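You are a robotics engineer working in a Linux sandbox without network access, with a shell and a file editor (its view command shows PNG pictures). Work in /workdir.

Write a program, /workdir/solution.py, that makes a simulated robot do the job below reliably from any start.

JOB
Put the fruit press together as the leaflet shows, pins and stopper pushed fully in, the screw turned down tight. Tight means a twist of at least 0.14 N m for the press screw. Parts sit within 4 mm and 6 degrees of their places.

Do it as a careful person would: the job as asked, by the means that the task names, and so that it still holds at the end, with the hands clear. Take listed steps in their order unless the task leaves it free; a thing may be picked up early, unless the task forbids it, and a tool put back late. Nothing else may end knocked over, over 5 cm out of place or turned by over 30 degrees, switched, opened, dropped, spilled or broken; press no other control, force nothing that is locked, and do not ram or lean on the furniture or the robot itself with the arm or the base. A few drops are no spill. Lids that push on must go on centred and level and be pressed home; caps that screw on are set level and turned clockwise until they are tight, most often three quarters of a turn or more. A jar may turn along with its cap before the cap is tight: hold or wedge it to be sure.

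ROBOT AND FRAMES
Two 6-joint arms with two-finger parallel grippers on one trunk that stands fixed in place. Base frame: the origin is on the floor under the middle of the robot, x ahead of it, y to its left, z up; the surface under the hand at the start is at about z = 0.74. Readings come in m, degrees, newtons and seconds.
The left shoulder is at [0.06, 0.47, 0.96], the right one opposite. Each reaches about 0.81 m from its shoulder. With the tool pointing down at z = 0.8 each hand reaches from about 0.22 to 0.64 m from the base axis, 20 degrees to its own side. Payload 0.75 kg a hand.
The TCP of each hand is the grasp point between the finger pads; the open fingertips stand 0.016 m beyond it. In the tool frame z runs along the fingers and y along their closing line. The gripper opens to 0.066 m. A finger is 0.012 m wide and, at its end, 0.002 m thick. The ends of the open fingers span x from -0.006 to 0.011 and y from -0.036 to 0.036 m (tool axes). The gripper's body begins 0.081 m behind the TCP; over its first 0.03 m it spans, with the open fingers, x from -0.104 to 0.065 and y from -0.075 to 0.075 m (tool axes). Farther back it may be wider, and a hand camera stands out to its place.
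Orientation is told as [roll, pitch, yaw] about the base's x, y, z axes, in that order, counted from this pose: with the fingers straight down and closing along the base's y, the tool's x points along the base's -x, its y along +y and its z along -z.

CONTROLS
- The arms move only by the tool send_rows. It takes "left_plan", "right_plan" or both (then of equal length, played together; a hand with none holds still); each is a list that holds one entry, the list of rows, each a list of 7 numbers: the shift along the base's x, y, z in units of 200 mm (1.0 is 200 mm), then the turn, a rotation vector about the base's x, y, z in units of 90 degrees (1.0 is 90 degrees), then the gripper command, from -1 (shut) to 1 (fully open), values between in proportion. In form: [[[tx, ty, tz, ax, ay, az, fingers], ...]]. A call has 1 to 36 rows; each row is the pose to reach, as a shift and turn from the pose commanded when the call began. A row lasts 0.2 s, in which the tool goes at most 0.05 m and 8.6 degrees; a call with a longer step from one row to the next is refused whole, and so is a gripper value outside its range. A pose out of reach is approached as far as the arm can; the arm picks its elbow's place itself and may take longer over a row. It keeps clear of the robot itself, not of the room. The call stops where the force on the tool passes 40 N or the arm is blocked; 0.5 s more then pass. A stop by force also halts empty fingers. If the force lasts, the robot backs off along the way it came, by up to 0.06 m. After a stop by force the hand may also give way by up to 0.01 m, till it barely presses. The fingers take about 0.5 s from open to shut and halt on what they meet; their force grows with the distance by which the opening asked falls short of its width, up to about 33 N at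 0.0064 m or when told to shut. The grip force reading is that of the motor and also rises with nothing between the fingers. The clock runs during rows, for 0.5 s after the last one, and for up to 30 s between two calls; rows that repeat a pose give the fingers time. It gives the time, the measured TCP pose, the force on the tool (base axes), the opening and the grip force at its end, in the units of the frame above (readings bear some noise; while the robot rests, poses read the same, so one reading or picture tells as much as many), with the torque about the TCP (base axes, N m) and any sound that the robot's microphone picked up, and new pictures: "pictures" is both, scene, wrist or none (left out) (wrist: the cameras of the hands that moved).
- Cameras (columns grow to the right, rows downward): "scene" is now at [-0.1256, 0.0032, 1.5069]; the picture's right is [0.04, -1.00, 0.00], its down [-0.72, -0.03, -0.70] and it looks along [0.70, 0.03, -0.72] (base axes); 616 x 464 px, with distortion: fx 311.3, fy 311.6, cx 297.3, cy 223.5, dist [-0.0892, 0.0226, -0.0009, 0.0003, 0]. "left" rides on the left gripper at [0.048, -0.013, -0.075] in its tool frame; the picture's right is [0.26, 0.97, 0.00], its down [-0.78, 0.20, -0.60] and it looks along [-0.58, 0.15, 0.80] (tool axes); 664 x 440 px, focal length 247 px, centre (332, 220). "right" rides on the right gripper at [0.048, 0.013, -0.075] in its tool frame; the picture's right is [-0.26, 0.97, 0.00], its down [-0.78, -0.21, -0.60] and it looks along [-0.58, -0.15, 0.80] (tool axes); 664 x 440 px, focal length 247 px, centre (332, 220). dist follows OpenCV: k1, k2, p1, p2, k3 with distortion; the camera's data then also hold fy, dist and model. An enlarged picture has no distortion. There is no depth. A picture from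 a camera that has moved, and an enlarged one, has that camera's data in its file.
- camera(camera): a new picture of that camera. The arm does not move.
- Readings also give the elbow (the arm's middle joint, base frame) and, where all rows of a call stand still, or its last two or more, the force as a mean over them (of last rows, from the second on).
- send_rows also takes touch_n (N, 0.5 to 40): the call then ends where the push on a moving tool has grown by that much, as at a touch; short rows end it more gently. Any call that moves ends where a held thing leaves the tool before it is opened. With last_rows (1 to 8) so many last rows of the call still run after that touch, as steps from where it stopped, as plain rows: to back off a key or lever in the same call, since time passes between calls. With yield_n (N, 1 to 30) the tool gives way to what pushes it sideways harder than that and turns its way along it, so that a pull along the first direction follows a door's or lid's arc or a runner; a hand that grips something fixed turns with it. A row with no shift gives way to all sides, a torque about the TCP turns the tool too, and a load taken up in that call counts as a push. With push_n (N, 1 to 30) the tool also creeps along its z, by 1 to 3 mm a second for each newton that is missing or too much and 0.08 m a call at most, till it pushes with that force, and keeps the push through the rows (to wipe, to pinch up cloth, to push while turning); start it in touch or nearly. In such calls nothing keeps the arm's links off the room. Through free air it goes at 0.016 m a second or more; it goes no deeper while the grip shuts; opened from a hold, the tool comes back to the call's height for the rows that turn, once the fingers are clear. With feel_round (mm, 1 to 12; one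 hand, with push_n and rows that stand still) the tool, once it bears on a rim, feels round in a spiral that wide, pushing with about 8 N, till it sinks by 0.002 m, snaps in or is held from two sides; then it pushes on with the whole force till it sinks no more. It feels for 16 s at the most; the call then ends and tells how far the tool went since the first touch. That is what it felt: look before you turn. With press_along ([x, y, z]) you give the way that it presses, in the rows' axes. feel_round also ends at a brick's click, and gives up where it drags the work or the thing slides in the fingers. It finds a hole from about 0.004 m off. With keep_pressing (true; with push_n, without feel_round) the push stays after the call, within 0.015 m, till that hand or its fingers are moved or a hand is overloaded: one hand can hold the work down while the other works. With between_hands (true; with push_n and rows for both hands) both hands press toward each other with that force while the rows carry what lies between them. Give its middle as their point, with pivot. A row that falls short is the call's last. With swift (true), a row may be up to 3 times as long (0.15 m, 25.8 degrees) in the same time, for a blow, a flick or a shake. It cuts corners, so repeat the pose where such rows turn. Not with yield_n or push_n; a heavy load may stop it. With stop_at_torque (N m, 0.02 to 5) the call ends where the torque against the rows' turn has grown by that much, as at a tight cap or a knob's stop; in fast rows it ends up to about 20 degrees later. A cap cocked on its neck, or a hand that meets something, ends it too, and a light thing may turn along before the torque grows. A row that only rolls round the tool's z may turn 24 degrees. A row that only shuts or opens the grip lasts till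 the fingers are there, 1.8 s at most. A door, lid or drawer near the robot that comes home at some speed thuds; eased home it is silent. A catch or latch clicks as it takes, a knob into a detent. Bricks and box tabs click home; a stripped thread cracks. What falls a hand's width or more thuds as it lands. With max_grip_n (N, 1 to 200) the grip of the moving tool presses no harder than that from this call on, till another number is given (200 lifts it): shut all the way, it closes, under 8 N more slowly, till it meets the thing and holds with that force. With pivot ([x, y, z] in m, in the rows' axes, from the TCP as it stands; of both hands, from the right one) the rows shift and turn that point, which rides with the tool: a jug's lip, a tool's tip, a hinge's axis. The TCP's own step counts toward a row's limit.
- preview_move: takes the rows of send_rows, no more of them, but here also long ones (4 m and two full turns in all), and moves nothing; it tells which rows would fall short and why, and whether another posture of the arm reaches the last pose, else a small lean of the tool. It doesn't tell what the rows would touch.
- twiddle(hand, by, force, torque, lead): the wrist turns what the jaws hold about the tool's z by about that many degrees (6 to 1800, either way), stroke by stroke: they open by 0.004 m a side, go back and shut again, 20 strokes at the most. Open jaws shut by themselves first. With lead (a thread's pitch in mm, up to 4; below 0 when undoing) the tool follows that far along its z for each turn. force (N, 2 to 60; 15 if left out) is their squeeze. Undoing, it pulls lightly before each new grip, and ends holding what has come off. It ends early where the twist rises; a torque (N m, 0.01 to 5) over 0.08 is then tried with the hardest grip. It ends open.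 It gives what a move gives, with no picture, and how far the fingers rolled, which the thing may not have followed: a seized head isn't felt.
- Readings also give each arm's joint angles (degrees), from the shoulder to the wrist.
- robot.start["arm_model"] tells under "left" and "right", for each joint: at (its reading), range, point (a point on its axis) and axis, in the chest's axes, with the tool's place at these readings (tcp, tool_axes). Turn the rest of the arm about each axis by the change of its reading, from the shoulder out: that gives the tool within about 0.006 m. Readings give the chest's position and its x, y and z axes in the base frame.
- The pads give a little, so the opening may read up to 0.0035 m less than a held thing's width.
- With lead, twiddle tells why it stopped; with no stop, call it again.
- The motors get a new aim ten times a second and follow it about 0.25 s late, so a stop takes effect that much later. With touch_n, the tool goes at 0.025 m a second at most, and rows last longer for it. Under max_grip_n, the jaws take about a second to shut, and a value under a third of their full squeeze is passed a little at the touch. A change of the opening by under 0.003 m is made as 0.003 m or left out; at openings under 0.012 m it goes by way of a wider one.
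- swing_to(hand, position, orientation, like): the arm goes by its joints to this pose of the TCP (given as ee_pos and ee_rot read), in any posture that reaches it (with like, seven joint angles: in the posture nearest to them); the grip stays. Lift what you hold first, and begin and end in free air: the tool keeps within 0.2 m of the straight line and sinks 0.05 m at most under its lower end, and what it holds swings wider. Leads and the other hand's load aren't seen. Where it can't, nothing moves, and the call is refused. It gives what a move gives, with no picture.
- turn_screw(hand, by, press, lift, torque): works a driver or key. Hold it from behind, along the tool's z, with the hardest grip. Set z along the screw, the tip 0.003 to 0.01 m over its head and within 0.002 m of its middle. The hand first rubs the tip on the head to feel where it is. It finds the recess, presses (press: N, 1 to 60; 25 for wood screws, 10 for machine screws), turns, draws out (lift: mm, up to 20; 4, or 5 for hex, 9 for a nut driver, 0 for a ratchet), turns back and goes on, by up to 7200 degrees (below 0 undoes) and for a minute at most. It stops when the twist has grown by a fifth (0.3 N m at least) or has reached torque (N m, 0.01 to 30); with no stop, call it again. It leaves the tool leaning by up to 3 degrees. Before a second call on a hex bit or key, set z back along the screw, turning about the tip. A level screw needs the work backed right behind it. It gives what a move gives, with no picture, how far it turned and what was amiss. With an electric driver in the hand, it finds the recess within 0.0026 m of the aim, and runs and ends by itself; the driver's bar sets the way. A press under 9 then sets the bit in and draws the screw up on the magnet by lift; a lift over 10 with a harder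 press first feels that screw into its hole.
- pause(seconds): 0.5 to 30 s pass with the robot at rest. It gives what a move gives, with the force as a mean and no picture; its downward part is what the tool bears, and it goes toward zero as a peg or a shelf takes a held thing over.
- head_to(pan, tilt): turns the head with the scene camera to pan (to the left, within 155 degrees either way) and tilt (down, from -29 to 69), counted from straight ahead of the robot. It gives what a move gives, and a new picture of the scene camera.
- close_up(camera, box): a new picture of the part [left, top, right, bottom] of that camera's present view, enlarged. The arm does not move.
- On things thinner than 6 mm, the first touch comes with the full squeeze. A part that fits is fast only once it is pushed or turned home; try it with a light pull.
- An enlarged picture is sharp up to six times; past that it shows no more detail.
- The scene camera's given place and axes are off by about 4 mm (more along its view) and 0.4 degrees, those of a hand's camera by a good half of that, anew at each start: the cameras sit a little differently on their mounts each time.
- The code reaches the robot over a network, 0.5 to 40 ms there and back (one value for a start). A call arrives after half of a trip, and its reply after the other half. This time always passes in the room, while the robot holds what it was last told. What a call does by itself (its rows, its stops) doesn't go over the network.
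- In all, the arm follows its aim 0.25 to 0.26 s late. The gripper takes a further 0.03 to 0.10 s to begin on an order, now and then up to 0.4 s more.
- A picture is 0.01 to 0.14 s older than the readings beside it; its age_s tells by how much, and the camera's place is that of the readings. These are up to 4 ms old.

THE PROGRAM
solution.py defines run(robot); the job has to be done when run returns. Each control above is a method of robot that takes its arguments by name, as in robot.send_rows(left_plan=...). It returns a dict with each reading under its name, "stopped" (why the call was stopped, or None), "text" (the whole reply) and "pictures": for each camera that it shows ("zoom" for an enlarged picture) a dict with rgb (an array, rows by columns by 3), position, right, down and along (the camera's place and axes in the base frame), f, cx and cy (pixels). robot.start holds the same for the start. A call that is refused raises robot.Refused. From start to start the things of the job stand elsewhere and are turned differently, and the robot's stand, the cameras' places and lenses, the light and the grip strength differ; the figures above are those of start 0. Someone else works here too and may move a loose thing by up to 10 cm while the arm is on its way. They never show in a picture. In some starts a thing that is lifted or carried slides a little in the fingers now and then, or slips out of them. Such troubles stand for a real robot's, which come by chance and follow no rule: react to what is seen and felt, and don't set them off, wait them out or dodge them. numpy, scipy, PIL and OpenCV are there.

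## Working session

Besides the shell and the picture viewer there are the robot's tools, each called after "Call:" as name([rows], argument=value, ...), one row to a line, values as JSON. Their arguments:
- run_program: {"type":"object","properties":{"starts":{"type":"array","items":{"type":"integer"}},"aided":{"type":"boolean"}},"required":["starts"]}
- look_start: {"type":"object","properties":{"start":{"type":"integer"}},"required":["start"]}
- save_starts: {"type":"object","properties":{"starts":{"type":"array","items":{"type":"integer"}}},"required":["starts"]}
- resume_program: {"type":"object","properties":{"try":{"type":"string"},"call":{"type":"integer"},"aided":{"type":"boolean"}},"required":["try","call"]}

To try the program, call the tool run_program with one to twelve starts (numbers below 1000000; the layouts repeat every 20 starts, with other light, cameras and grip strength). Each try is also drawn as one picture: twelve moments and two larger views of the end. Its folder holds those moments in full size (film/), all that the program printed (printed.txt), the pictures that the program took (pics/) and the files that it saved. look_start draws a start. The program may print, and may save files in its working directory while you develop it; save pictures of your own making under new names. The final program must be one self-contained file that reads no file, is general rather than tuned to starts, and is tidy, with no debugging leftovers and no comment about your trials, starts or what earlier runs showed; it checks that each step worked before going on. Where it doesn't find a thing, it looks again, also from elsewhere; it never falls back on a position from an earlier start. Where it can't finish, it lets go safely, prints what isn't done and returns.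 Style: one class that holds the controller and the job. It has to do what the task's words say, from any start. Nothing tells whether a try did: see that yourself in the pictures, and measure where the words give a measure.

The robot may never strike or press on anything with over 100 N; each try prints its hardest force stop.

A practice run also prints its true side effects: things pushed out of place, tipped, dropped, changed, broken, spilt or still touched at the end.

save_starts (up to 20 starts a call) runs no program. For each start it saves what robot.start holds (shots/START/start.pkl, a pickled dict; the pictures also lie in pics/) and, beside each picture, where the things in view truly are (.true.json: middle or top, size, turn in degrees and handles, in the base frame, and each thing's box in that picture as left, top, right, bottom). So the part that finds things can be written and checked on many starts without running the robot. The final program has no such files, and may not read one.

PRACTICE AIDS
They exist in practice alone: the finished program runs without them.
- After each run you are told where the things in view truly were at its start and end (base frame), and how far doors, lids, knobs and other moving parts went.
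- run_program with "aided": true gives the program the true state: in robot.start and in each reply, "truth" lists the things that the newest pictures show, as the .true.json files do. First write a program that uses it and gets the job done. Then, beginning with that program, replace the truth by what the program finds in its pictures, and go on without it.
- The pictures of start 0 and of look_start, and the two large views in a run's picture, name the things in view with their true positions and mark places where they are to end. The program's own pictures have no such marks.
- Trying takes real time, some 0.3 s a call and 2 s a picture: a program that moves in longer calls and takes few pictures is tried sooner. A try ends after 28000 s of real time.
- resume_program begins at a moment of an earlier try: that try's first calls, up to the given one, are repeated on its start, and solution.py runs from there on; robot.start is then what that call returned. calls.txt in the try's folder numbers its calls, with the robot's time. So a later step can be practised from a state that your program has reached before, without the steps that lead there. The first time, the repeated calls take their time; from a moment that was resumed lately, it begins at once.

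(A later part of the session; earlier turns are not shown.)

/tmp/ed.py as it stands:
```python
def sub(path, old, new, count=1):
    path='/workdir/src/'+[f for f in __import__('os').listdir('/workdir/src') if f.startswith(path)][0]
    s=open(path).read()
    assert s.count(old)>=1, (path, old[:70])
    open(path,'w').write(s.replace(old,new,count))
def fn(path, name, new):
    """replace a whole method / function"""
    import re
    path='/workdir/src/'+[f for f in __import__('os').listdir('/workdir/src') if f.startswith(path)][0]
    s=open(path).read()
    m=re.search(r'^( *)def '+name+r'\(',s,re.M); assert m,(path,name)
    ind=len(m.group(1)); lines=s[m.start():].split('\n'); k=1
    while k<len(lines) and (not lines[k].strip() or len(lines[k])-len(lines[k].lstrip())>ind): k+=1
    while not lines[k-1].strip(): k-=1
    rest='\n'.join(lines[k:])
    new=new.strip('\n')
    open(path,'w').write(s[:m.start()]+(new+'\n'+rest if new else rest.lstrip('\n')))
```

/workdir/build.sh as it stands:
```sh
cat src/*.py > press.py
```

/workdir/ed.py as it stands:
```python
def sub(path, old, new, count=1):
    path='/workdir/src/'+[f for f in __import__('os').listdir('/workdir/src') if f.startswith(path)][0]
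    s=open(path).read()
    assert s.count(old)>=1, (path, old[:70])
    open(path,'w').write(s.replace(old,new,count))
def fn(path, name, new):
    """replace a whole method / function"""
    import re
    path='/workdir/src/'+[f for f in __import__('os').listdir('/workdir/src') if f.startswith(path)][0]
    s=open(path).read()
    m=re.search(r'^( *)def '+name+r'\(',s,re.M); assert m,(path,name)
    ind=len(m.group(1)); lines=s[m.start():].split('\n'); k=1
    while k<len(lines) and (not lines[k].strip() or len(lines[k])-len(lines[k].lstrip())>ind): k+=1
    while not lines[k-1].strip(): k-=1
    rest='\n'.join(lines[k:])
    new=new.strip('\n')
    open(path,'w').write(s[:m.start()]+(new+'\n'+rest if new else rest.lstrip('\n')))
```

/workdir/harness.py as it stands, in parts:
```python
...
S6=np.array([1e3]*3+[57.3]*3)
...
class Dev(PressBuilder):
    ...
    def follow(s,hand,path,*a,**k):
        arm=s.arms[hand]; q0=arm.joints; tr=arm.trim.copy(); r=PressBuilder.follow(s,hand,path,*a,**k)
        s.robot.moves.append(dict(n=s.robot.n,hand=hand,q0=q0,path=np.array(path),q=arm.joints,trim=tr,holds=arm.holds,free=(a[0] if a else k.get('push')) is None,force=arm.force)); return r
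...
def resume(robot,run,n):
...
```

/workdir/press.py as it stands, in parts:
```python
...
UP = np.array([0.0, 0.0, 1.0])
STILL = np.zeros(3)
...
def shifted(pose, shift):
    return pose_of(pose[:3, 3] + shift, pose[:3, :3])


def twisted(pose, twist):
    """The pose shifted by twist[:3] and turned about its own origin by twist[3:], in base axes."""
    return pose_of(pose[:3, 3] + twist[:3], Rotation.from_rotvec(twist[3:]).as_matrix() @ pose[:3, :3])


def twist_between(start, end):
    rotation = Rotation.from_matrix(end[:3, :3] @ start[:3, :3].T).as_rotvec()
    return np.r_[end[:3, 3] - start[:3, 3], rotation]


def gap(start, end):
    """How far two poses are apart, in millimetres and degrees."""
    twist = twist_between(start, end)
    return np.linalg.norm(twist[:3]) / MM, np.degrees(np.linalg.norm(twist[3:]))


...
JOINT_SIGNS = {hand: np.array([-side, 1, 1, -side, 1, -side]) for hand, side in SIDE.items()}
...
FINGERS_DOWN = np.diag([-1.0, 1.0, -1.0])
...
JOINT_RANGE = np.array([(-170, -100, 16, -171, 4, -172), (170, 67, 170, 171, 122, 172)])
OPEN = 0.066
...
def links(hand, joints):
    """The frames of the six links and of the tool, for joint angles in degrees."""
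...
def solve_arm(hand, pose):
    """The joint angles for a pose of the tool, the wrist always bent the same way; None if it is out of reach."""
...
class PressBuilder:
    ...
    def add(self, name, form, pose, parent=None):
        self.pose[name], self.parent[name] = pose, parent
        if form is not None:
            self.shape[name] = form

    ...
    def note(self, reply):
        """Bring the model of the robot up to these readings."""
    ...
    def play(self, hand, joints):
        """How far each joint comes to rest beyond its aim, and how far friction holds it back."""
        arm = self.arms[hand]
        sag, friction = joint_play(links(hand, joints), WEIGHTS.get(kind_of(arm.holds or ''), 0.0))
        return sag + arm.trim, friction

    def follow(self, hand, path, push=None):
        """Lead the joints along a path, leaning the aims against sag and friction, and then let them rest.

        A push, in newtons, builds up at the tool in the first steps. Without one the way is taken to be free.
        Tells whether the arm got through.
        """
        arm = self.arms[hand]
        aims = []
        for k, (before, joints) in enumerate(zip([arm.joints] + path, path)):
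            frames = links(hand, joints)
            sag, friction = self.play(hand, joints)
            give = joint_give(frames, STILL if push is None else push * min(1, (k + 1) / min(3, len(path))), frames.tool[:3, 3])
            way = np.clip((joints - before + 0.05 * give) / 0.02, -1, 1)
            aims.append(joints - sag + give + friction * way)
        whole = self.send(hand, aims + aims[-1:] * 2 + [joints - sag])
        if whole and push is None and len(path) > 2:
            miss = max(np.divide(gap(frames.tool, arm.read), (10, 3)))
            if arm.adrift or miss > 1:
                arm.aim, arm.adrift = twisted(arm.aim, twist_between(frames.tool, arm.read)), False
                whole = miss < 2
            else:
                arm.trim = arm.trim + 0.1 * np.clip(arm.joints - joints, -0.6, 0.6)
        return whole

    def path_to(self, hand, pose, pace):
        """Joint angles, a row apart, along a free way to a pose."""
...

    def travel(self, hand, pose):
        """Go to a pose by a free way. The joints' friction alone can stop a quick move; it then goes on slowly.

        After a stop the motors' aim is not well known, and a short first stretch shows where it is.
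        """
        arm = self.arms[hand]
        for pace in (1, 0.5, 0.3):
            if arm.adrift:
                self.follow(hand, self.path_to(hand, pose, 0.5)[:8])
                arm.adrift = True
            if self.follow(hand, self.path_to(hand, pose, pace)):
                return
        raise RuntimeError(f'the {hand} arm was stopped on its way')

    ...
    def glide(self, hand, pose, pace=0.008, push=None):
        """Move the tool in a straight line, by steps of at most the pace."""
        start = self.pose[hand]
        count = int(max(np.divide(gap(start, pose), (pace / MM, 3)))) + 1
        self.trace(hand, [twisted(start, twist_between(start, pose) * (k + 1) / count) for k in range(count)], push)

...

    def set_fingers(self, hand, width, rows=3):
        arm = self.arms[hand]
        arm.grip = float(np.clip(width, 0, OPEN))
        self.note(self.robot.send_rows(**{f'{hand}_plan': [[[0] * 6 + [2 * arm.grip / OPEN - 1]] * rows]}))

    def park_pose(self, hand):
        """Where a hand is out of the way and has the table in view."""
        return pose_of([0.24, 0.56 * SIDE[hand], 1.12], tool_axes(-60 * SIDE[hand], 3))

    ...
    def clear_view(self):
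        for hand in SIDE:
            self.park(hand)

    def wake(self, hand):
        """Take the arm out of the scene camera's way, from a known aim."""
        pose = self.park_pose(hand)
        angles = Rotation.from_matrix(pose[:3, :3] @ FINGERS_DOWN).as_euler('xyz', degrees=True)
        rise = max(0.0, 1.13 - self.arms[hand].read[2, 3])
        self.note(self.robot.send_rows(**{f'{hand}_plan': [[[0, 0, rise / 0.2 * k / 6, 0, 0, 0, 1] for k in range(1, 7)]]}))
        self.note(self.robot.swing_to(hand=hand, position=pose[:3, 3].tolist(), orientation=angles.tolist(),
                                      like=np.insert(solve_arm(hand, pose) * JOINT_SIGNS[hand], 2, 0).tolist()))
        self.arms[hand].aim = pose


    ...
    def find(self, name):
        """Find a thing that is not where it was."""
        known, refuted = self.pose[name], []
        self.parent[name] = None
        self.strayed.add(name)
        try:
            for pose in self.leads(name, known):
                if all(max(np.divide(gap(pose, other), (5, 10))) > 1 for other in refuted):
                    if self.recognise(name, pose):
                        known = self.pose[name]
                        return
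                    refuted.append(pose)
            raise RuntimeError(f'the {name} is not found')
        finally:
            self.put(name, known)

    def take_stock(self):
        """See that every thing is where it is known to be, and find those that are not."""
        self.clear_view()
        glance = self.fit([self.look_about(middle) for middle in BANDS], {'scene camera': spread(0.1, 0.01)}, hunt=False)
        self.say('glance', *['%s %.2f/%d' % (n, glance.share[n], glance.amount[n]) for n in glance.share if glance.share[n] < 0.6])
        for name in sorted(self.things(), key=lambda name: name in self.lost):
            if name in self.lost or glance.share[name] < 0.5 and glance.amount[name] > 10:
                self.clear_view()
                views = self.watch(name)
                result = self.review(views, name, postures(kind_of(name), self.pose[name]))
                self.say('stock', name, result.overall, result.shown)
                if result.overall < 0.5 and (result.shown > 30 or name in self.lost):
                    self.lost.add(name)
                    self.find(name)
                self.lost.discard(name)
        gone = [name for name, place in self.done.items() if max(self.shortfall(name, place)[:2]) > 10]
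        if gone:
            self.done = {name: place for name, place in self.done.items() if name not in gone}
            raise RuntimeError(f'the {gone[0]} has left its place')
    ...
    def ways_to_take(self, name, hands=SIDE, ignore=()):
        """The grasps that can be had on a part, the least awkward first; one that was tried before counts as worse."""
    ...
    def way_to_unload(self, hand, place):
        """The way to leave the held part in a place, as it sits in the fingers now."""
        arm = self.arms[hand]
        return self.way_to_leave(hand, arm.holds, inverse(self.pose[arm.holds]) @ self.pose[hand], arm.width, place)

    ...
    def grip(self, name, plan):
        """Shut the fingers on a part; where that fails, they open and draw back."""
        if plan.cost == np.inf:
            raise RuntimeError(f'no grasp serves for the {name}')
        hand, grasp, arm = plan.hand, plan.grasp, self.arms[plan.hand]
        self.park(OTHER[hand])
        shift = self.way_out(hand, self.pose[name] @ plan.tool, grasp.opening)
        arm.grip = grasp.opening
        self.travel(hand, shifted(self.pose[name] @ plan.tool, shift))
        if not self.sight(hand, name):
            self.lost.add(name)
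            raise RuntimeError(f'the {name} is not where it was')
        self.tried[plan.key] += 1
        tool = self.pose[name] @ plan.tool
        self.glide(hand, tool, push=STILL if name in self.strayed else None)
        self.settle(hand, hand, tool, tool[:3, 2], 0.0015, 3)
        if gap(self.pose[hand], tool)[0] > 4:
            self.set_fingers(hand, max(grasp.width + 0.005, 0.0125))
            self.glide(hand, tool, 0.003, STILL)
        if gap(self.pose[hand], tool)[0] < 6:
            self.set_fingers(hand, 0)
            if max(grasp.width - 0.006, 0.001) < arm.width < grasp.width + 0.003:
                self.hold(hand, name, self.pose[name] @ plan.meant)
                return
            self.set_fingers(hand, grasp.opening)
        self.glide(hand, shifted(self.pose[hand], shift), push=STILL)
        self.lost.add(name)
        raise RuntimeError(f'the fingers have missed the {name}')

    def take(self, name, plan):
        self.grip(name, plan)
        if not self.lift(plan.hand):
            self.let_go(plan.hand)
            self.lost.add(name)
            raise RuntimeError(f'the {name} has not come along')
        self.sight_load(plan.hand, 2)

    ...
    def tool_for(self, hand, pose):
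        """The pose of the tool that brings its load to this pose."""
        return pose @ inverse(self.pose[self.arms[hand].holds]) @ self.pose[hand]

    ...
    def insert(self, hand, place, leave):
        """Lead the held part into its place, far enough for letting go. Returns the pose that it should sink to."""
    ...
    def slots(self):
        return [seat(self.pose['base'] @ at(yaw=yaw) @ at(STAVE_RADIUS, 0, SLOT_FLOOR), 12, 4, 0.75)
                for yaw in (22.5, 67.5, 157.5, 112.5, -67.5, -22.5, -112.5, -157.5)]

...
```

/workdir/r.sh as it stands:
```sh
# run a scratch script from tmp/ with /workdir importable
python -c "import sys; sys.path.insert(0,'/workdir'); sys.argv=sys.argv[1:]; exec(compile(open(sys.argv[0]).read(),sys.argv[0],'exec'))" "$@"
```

```bash
cd /workdir && cat > tmp/e4.py <<'E'
from ed import *
fn('d','send','''
    def holding_joints(self, hand):
        """The aim of the motors at which the arm stays where it is."""
        joints = self.arms[hand].joints
        return np.clip(joints - self.play(hand, joints)[0], *JOINT_RANGE)

    def ran(self, hand, reply, aim):
        """Take in the reply to a move toward this aim. Tells whether it ran to its end."""
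        arm = self.arms[hand]
        self.note(reply)
        arm.aim, arm.post = aim, None
        if not reply['stopped'] and 'short by' not in reply['text']:
            return True
        arm.aim, arm.adrift = links(hand, self.holding_joints(hand)).tool, True
        if arm.holds and 'left the tool' in (reply['stopped'] or ''):
            name, arm.holds = arm.holds, None
            self.parent[name] = None
            self.lost.add(name)
            self.strayed.add(name)
            raise RuntimeError(f'the {name} has slipped out of the fingers')
        return False

    def swing(self, hand, joints):
        """Give the motors these joint angles outright. Only after this is their aim known exactly."""
        pose = links(hand, joints).tool
        angles = Rotation.from_matrix(pose[:3, :3] @ FINGERS_DOWN).as_euler('xyz', degrees=True)
        reply = self.robot.swing_to(hand=hand, position=pose[:3, 3].tolist(), orientation=angles.tolist(),
                                    like=np.insert(joints * JOINT_SIGNS[hand], 2, 0).tolist())
        self.arms[hand].adrift = not self.ran(hand, reply, pose)

    def send(self, hand, aims):
        """Give the motors these joint angles, one a row. Tells whether all rows ran."""
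        arm, poses = self.arms[hand], []
        for joints in aims:
            pose = links(hand, np.clip(joints, *JOINT_RANGE)).tool
            start = poses[-1] if poses else arm.aim
            count = int(max(np.divide(gap(start, pose), (140, 24)))) + 1
            poses += [twisted(start, twist_between(start, pose) * (k + 1) / count) for k in range(count)]
        while poses:
            count = next((k for k, pose in enumerate(poses[:36]) if gap(arm.aim, pose)[1] > 160), 36)
            batch, poses = poses[:count], poses[count:]
            twists = [twist_between(arm.aim, pose) / np.repeat([0.2, np.pi / 2], 3) for pose in batch]
            rows = [[*twist.tolist(), 2 * arm.grip / OPEN - 1] for twist in twists]
            if not self.ran(hand, self.robot.send_rows(**{f'{hand}_plan': [rows]}, swift=True), batch[-1]):
                return False
        return True
''')
sub('d',"""            if arm.adrift or miss > 1:
                arm.aim, arm.adrift = twisted(arm.aim, twist_between(frames.tool, arm.read)), False
                whole = miss < 2
            else:
""","""            if miss > 1:
                arm.adrift, whole = True, miss < 2
            elif not arm.adrift:
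""")
fn('d','travel','''
    def travel(self, hand, pose):
        """Go to a pose by a free way. The joints' friction alone can stop a quick move; it then goes on slowly."""
        for pace in (1, 0.5, 0.3):
            if self.arms[hand].adrift:
                with suppress(self.robot.Refused):
                    self.swing(hand, self.holding_joints(hand))
            if self.follow(hand, self.path_to(hand, pose, pace)):
                return
        raise RuntimeError(f'the {hand} arm was stopped on its way')
''')
fn('d','set_fingers','''
    def set_fingers(self, hand, width):
        arm = self.arms[hand]
        arm.grip = float(np.clip(width, 0, OPEN))
        self.ran(hand, self.robot.send_rows(**{f'{hand}_plan': [[[0] * 6 + [2 * arm.grip / OPEN - 1]] * 3]}), arm.aim)
''')
fn('d','wake','''
    def wake(self, hand):
        """Raise the arm and take it out of the scene camera's way."""
        rise = max(0.0, 1.13 - self.arms[hand].read[2, 3]) / 0.2
        self.note(self.robot.send_rows(**{f'{hand}_plan': [[[0, 0, rise * k / 6, 0, 0, 0, 1] for k in range(1, 7)]]}))
        self.swing(hand, solve_arm(hand, self.park_pose(hand)))
''')
sub('f',"""        if gap(self.pose[hand], tool)[0] > 4:
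            self.set_fingers(hand, max(grasp.width + 0.005, 0.0125))
            self.glide(hand, tool, 0.003, STILL)
""","""        if gap(self.pose[hand], tool)[0] > 4 and name in self.strayed:
            self.set_fingers(hand, max(grasp.width + 0.005, 0.0125))
            self.glide(hand, tool, 0.003, STILL)
""")
sub('f',"""            self.set_fingers(hand, grasp.opening)
        self.glide(hand, shifted(self.pose[hand], shift), push=STILL)
""","""        self.set_fingers(hand, grasp.opening)
        self.glide(hand, shifted(self.pose[hand], shift), push=STILL)
""")
sub('e',"""            if name in self.lost or glance.share[name] < 0.5 and glance.amount[name] > 10:
                self.clear_view()
""","""            if name in self.lost & self.strayed:
                self.find(name)
            elif name in self.lost or glance.share[name] < 0.5 and glance.amount[name] > 10:
                self.clear_view()
""")
sub('e',"""                    self.find(name)
                self.lost.discard(name)
""","""                    self.find(name)
            self.lost.discard(name)
""")
sub('e',"""        known, refuted = self.pose[name], []
        self.parent[name] = None
""","""        known, refuted = self.pose[name], []
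        self.clear_view()
        self.parent[name] = None
""")
E
sh r.sh tmp/e4.py && sh build.sh && grep -n "set_fingers(.*,.*,\|send(" src/*.py | head; cat > solution.py <<'E'
import sys; sys.path.insert(0,'/workdir')
from harness import *
def run(robot):
    b=resume(robot,'047_start63',44)
    h='left'; arm=b.arms[h]
    def sw(tag):
        p=arm.read; t=b.robot.last['time_s']; a=arm.aim
        b.swing(h,b.holding_joints(h)); print(tag,'dt %.1f'%(b.robot.last['time_s']-t),'moved',twist_between(p,arm.read)*S6,'aim change',twist_between(a,arm.aim)*S6,arm.adrift, b.robot.last['text'].split('\n')[-1][:150])
    b.say=lambda *a:None
    plan=b.plan('stave 3',b.slots()[0],b.ways_to_take('stave 3',['left']))
    b.take('stave 3',plan); sw('loaded'); sw('again')
    way=b.way_to_unload(h,b.slots()[0])
    b.travel(h,b.tool_for(h,shifted(way.mouth,.025*UP))); print(b.robot.moves[-1]['q']-b.robot.moves[-1]['path'][-1]); sw('far')
    b.glide(h,b.tool_for(h,shifted(way.mouth,.008*UP))); print(b.robot.moves[-1]['q']-b.robot.moves[-1]['path'][-1]); sw('low')
    print(b.robot.last['text'][-400:])
E
```

```text
src/d_motion.py:177:    def send(self, hand, aims):
src/d_motion.py:214:        whole = self.send(hand, aims + aims[-1:] * 2 + [joints - sag])
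src/d_motion.py:288:    def set_fingers(self, hand, width):
src/e_survey.py:91:                self.set_fingers(hand, (OPEN, 0.036, OPEN)[k])
src/f_handling.py:159:            self.set_fingers(hand, max(grasp.width + 0.005, 0.0125))
src/f_handling.py:314:        self.set_fingers(hand, max(arm.width + 0.006, 0.0125))
```

Call:
resume_program(try="047_start63", call=44)

```text
start 63: the program ran to its end; ended at 126 s after 16 calls; force stops 0; side effects: pr stave is still touched; picture: runs/048_start63/film.png
truly, at the start (base frame, m): basket stave middle [0.6, 0.441, 0.801], turned -90.0 degrees; basket stave middle [0.6, 0.377, 0.801], turned -90.0 degrees; basket stave middle [0.6, 0.313, 0.801], turned -90.0 degrees; basket stave middle [0.6, 0.249, 0.801], turned -90.0 degrees; basket stave middle [0.66, 0.441, 0.801], turned -90.0 degrees; basket stave middle [0.66, 0.377, 0.801], turned -90.0 degrees; basket stave middle [0.66, 0.313, 0.801], turned -90.0 degrees; basket stave middle [0.66, 0.249, 0.801], turned -90.0 degrees; wide black hoop middle [0.383, 0.272, 0.753], turned -95.0 degrees; narrow bright hoop middle [0.411, 0.489, 0.748], turned -72.0 degrees; press plunger middle [0.389, -0.122, 0.807], turned -84.0 degrees; thrust cap middle [0.433, -0.251, 0.75], turned -109.0 degrees; press yoke middle [0.565, -0.385, 0.856], turned 0.0 degrees; yoke pin middle [0.601, -0.213, 0.761], turned -90.0 degrees; yoke pin middle [0.601, -0.255, 0.761], turned -90.0 degrees; spout stopper middle [0.601, -0.297, 0.761], turned -90.0 degrees
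truly, at the end (base frame, m): basket stave middle [0.6, 0.441, 0.801], turned -90.0 degrees; basket stave middle [0.6, 0.377, 0.801], turned -90.0 degrees; basket stave middle [0.6, 0.313, 0.801], turned -90.0 degrees; basket stave middle [0.643, 0.073, 0.841], turned -67.0 degrees; basket stave middle [0.66, 0.441, 0.801], turned -90.0 degrees; basket stave middle [0.66, 0.377, 0.801], turned -90.0 degrees; basket stave middle [0.66, 0.313, 0.801], turned -90.0 degrees; basket stave middle [0.66, 0.249, 0.801], turned -90.0 degrees; wide black hoop middle [0.383, 0.272, 0.753], turned -95.0 degrees; narrow bright hoop middle [0.411, 0.489, 0.748], turned -72.0 degrees; press plunger middle [0.389, -0.122, 0.807], turned -84.0 degrees; thrust cap middle [0.433, -0.251, 0.75], turned -109.0 degrees; press yoke middle [0.565, -0.385, 0.856], turned 0.0 degrees; yoke pin middle [0.601, -0.213, 0.761], turned -90.0 degrees; yoke pin middle [0.601, -0.255, 0.761], turned -90.0 degrees; spout stopper middle [0.601, -0.297, 0.761], turned -90.0 degrees
loaded dt 1.8 moved [ 0.2   0.1   0.4  -0.01  0.24  0.06] aim change [-0.17 -0.4   3.17 -0.24 -0.18 -0.09] False head pan, tilt: [2.0, 41.9]
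again dt 0.8 moved [ 0.   0.   0.1 -0.   0.  -0.1] aim change [ 0.15  0.1   0.43 -0.01  0.24  0.06] False head pan, tilt: [2.0, 41.9]
[ 0.04  0.3  -0.13  0.01  0.07  0.12]
far dt 0.7 moved [-0.6   0.2  -0.9   0.2   0.05 -0.01] aim change [ 0.21  0.17 -2.5   0.11  0.08 -0.08] False head pan, tilt: [2.0, 41.9]
[-0.16  0.08 -0.15  0.52 -0.07 -0.41]
low dt 0.7 moved [ 0.3  -0.4   1.2  -0.25 -0.18 -0.11] aim change [-0.54 -1.13 -0.84  0.28  0.03 -0.04] False head pan, tilt: [2.0, 41.9]
.1213]
right_ee_rot: [1.1, -0.6, 61.6]
right_ft_force: [-0.1, 0.1, 0.1]
right_ft_torque: [-0.03, 0.05, -0.04]
right_gripper_width: 0.0659
right_finger_force: 0.2
right_joint angles: [-28.2, -28.6, 0.0, 105.3, 0.6, 104.4, -89.7]
right_elbow: [-0.0209, -0.4269, 1.2519]
chest position: [-0.0001, -0.0002, 0.96]
chest axes: [[1.0, 0.0, 0.0], [0.0, 1.0, 0.0], [0.0, 0.0, 1.0]]
head pan, tilt: [2.0, 41.9]
```

```bash
cd /workdir && ls && cat mk.py && cat build.sh && wc -l src/*.py press.py
```

```text
__pycache__
build.sh
cp.py
dv.py
ed.py
ex_core.py
fs.py
g3.py
g5.py
g_base.py
geo.py
harness.py
ins.py
lg.py
mk.py
mont.py
mv.py
old
p1.py
p2.py
p3.py
p4.py
p5.py
p6.py
pics
press.py
r.sh
runs
rv.py
shots
sm.sh
solution.py
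src
st.py
start0
sv.py
tmp
util.py
"""press.py -> self-contained solution.py (strips the practice hooks)"""
import re
s=open('press.py').read()
s=s.replace("    def say(self, *words):\n        pass\n\n","")
s=s.replace("        if plan.cost < np.inf:\n            self.say('>>'","        self.say('>>'")
s='\n'.join(l for l in s.split('\n') if not re.match(r'\s*self\.(say\(|mark\(|last_sight)',l))
s=re.sub(r'\n{3,}(    )',r'\n\n\1',s).rstrip('\n')
s+='\n\n\ndef run(robot):\n    PressBuilder(robot).build()\n'
compile(s,'solution.py','exec')
open('solution.py','w').write(s)
print(len(s.split('\n')),'lines; longest',max(map(len,s.split('\n'))))
cat src/*.py > press.py
   566 src/a_geometry.py
   253 src/b_vision.py
   107 src/c_search.py
   313 src/d_motion.py
   175 src/e_survey.py
   380 src/f_handling.py
   355 src/g_job.py
  2149 press.py
  4298 total
```

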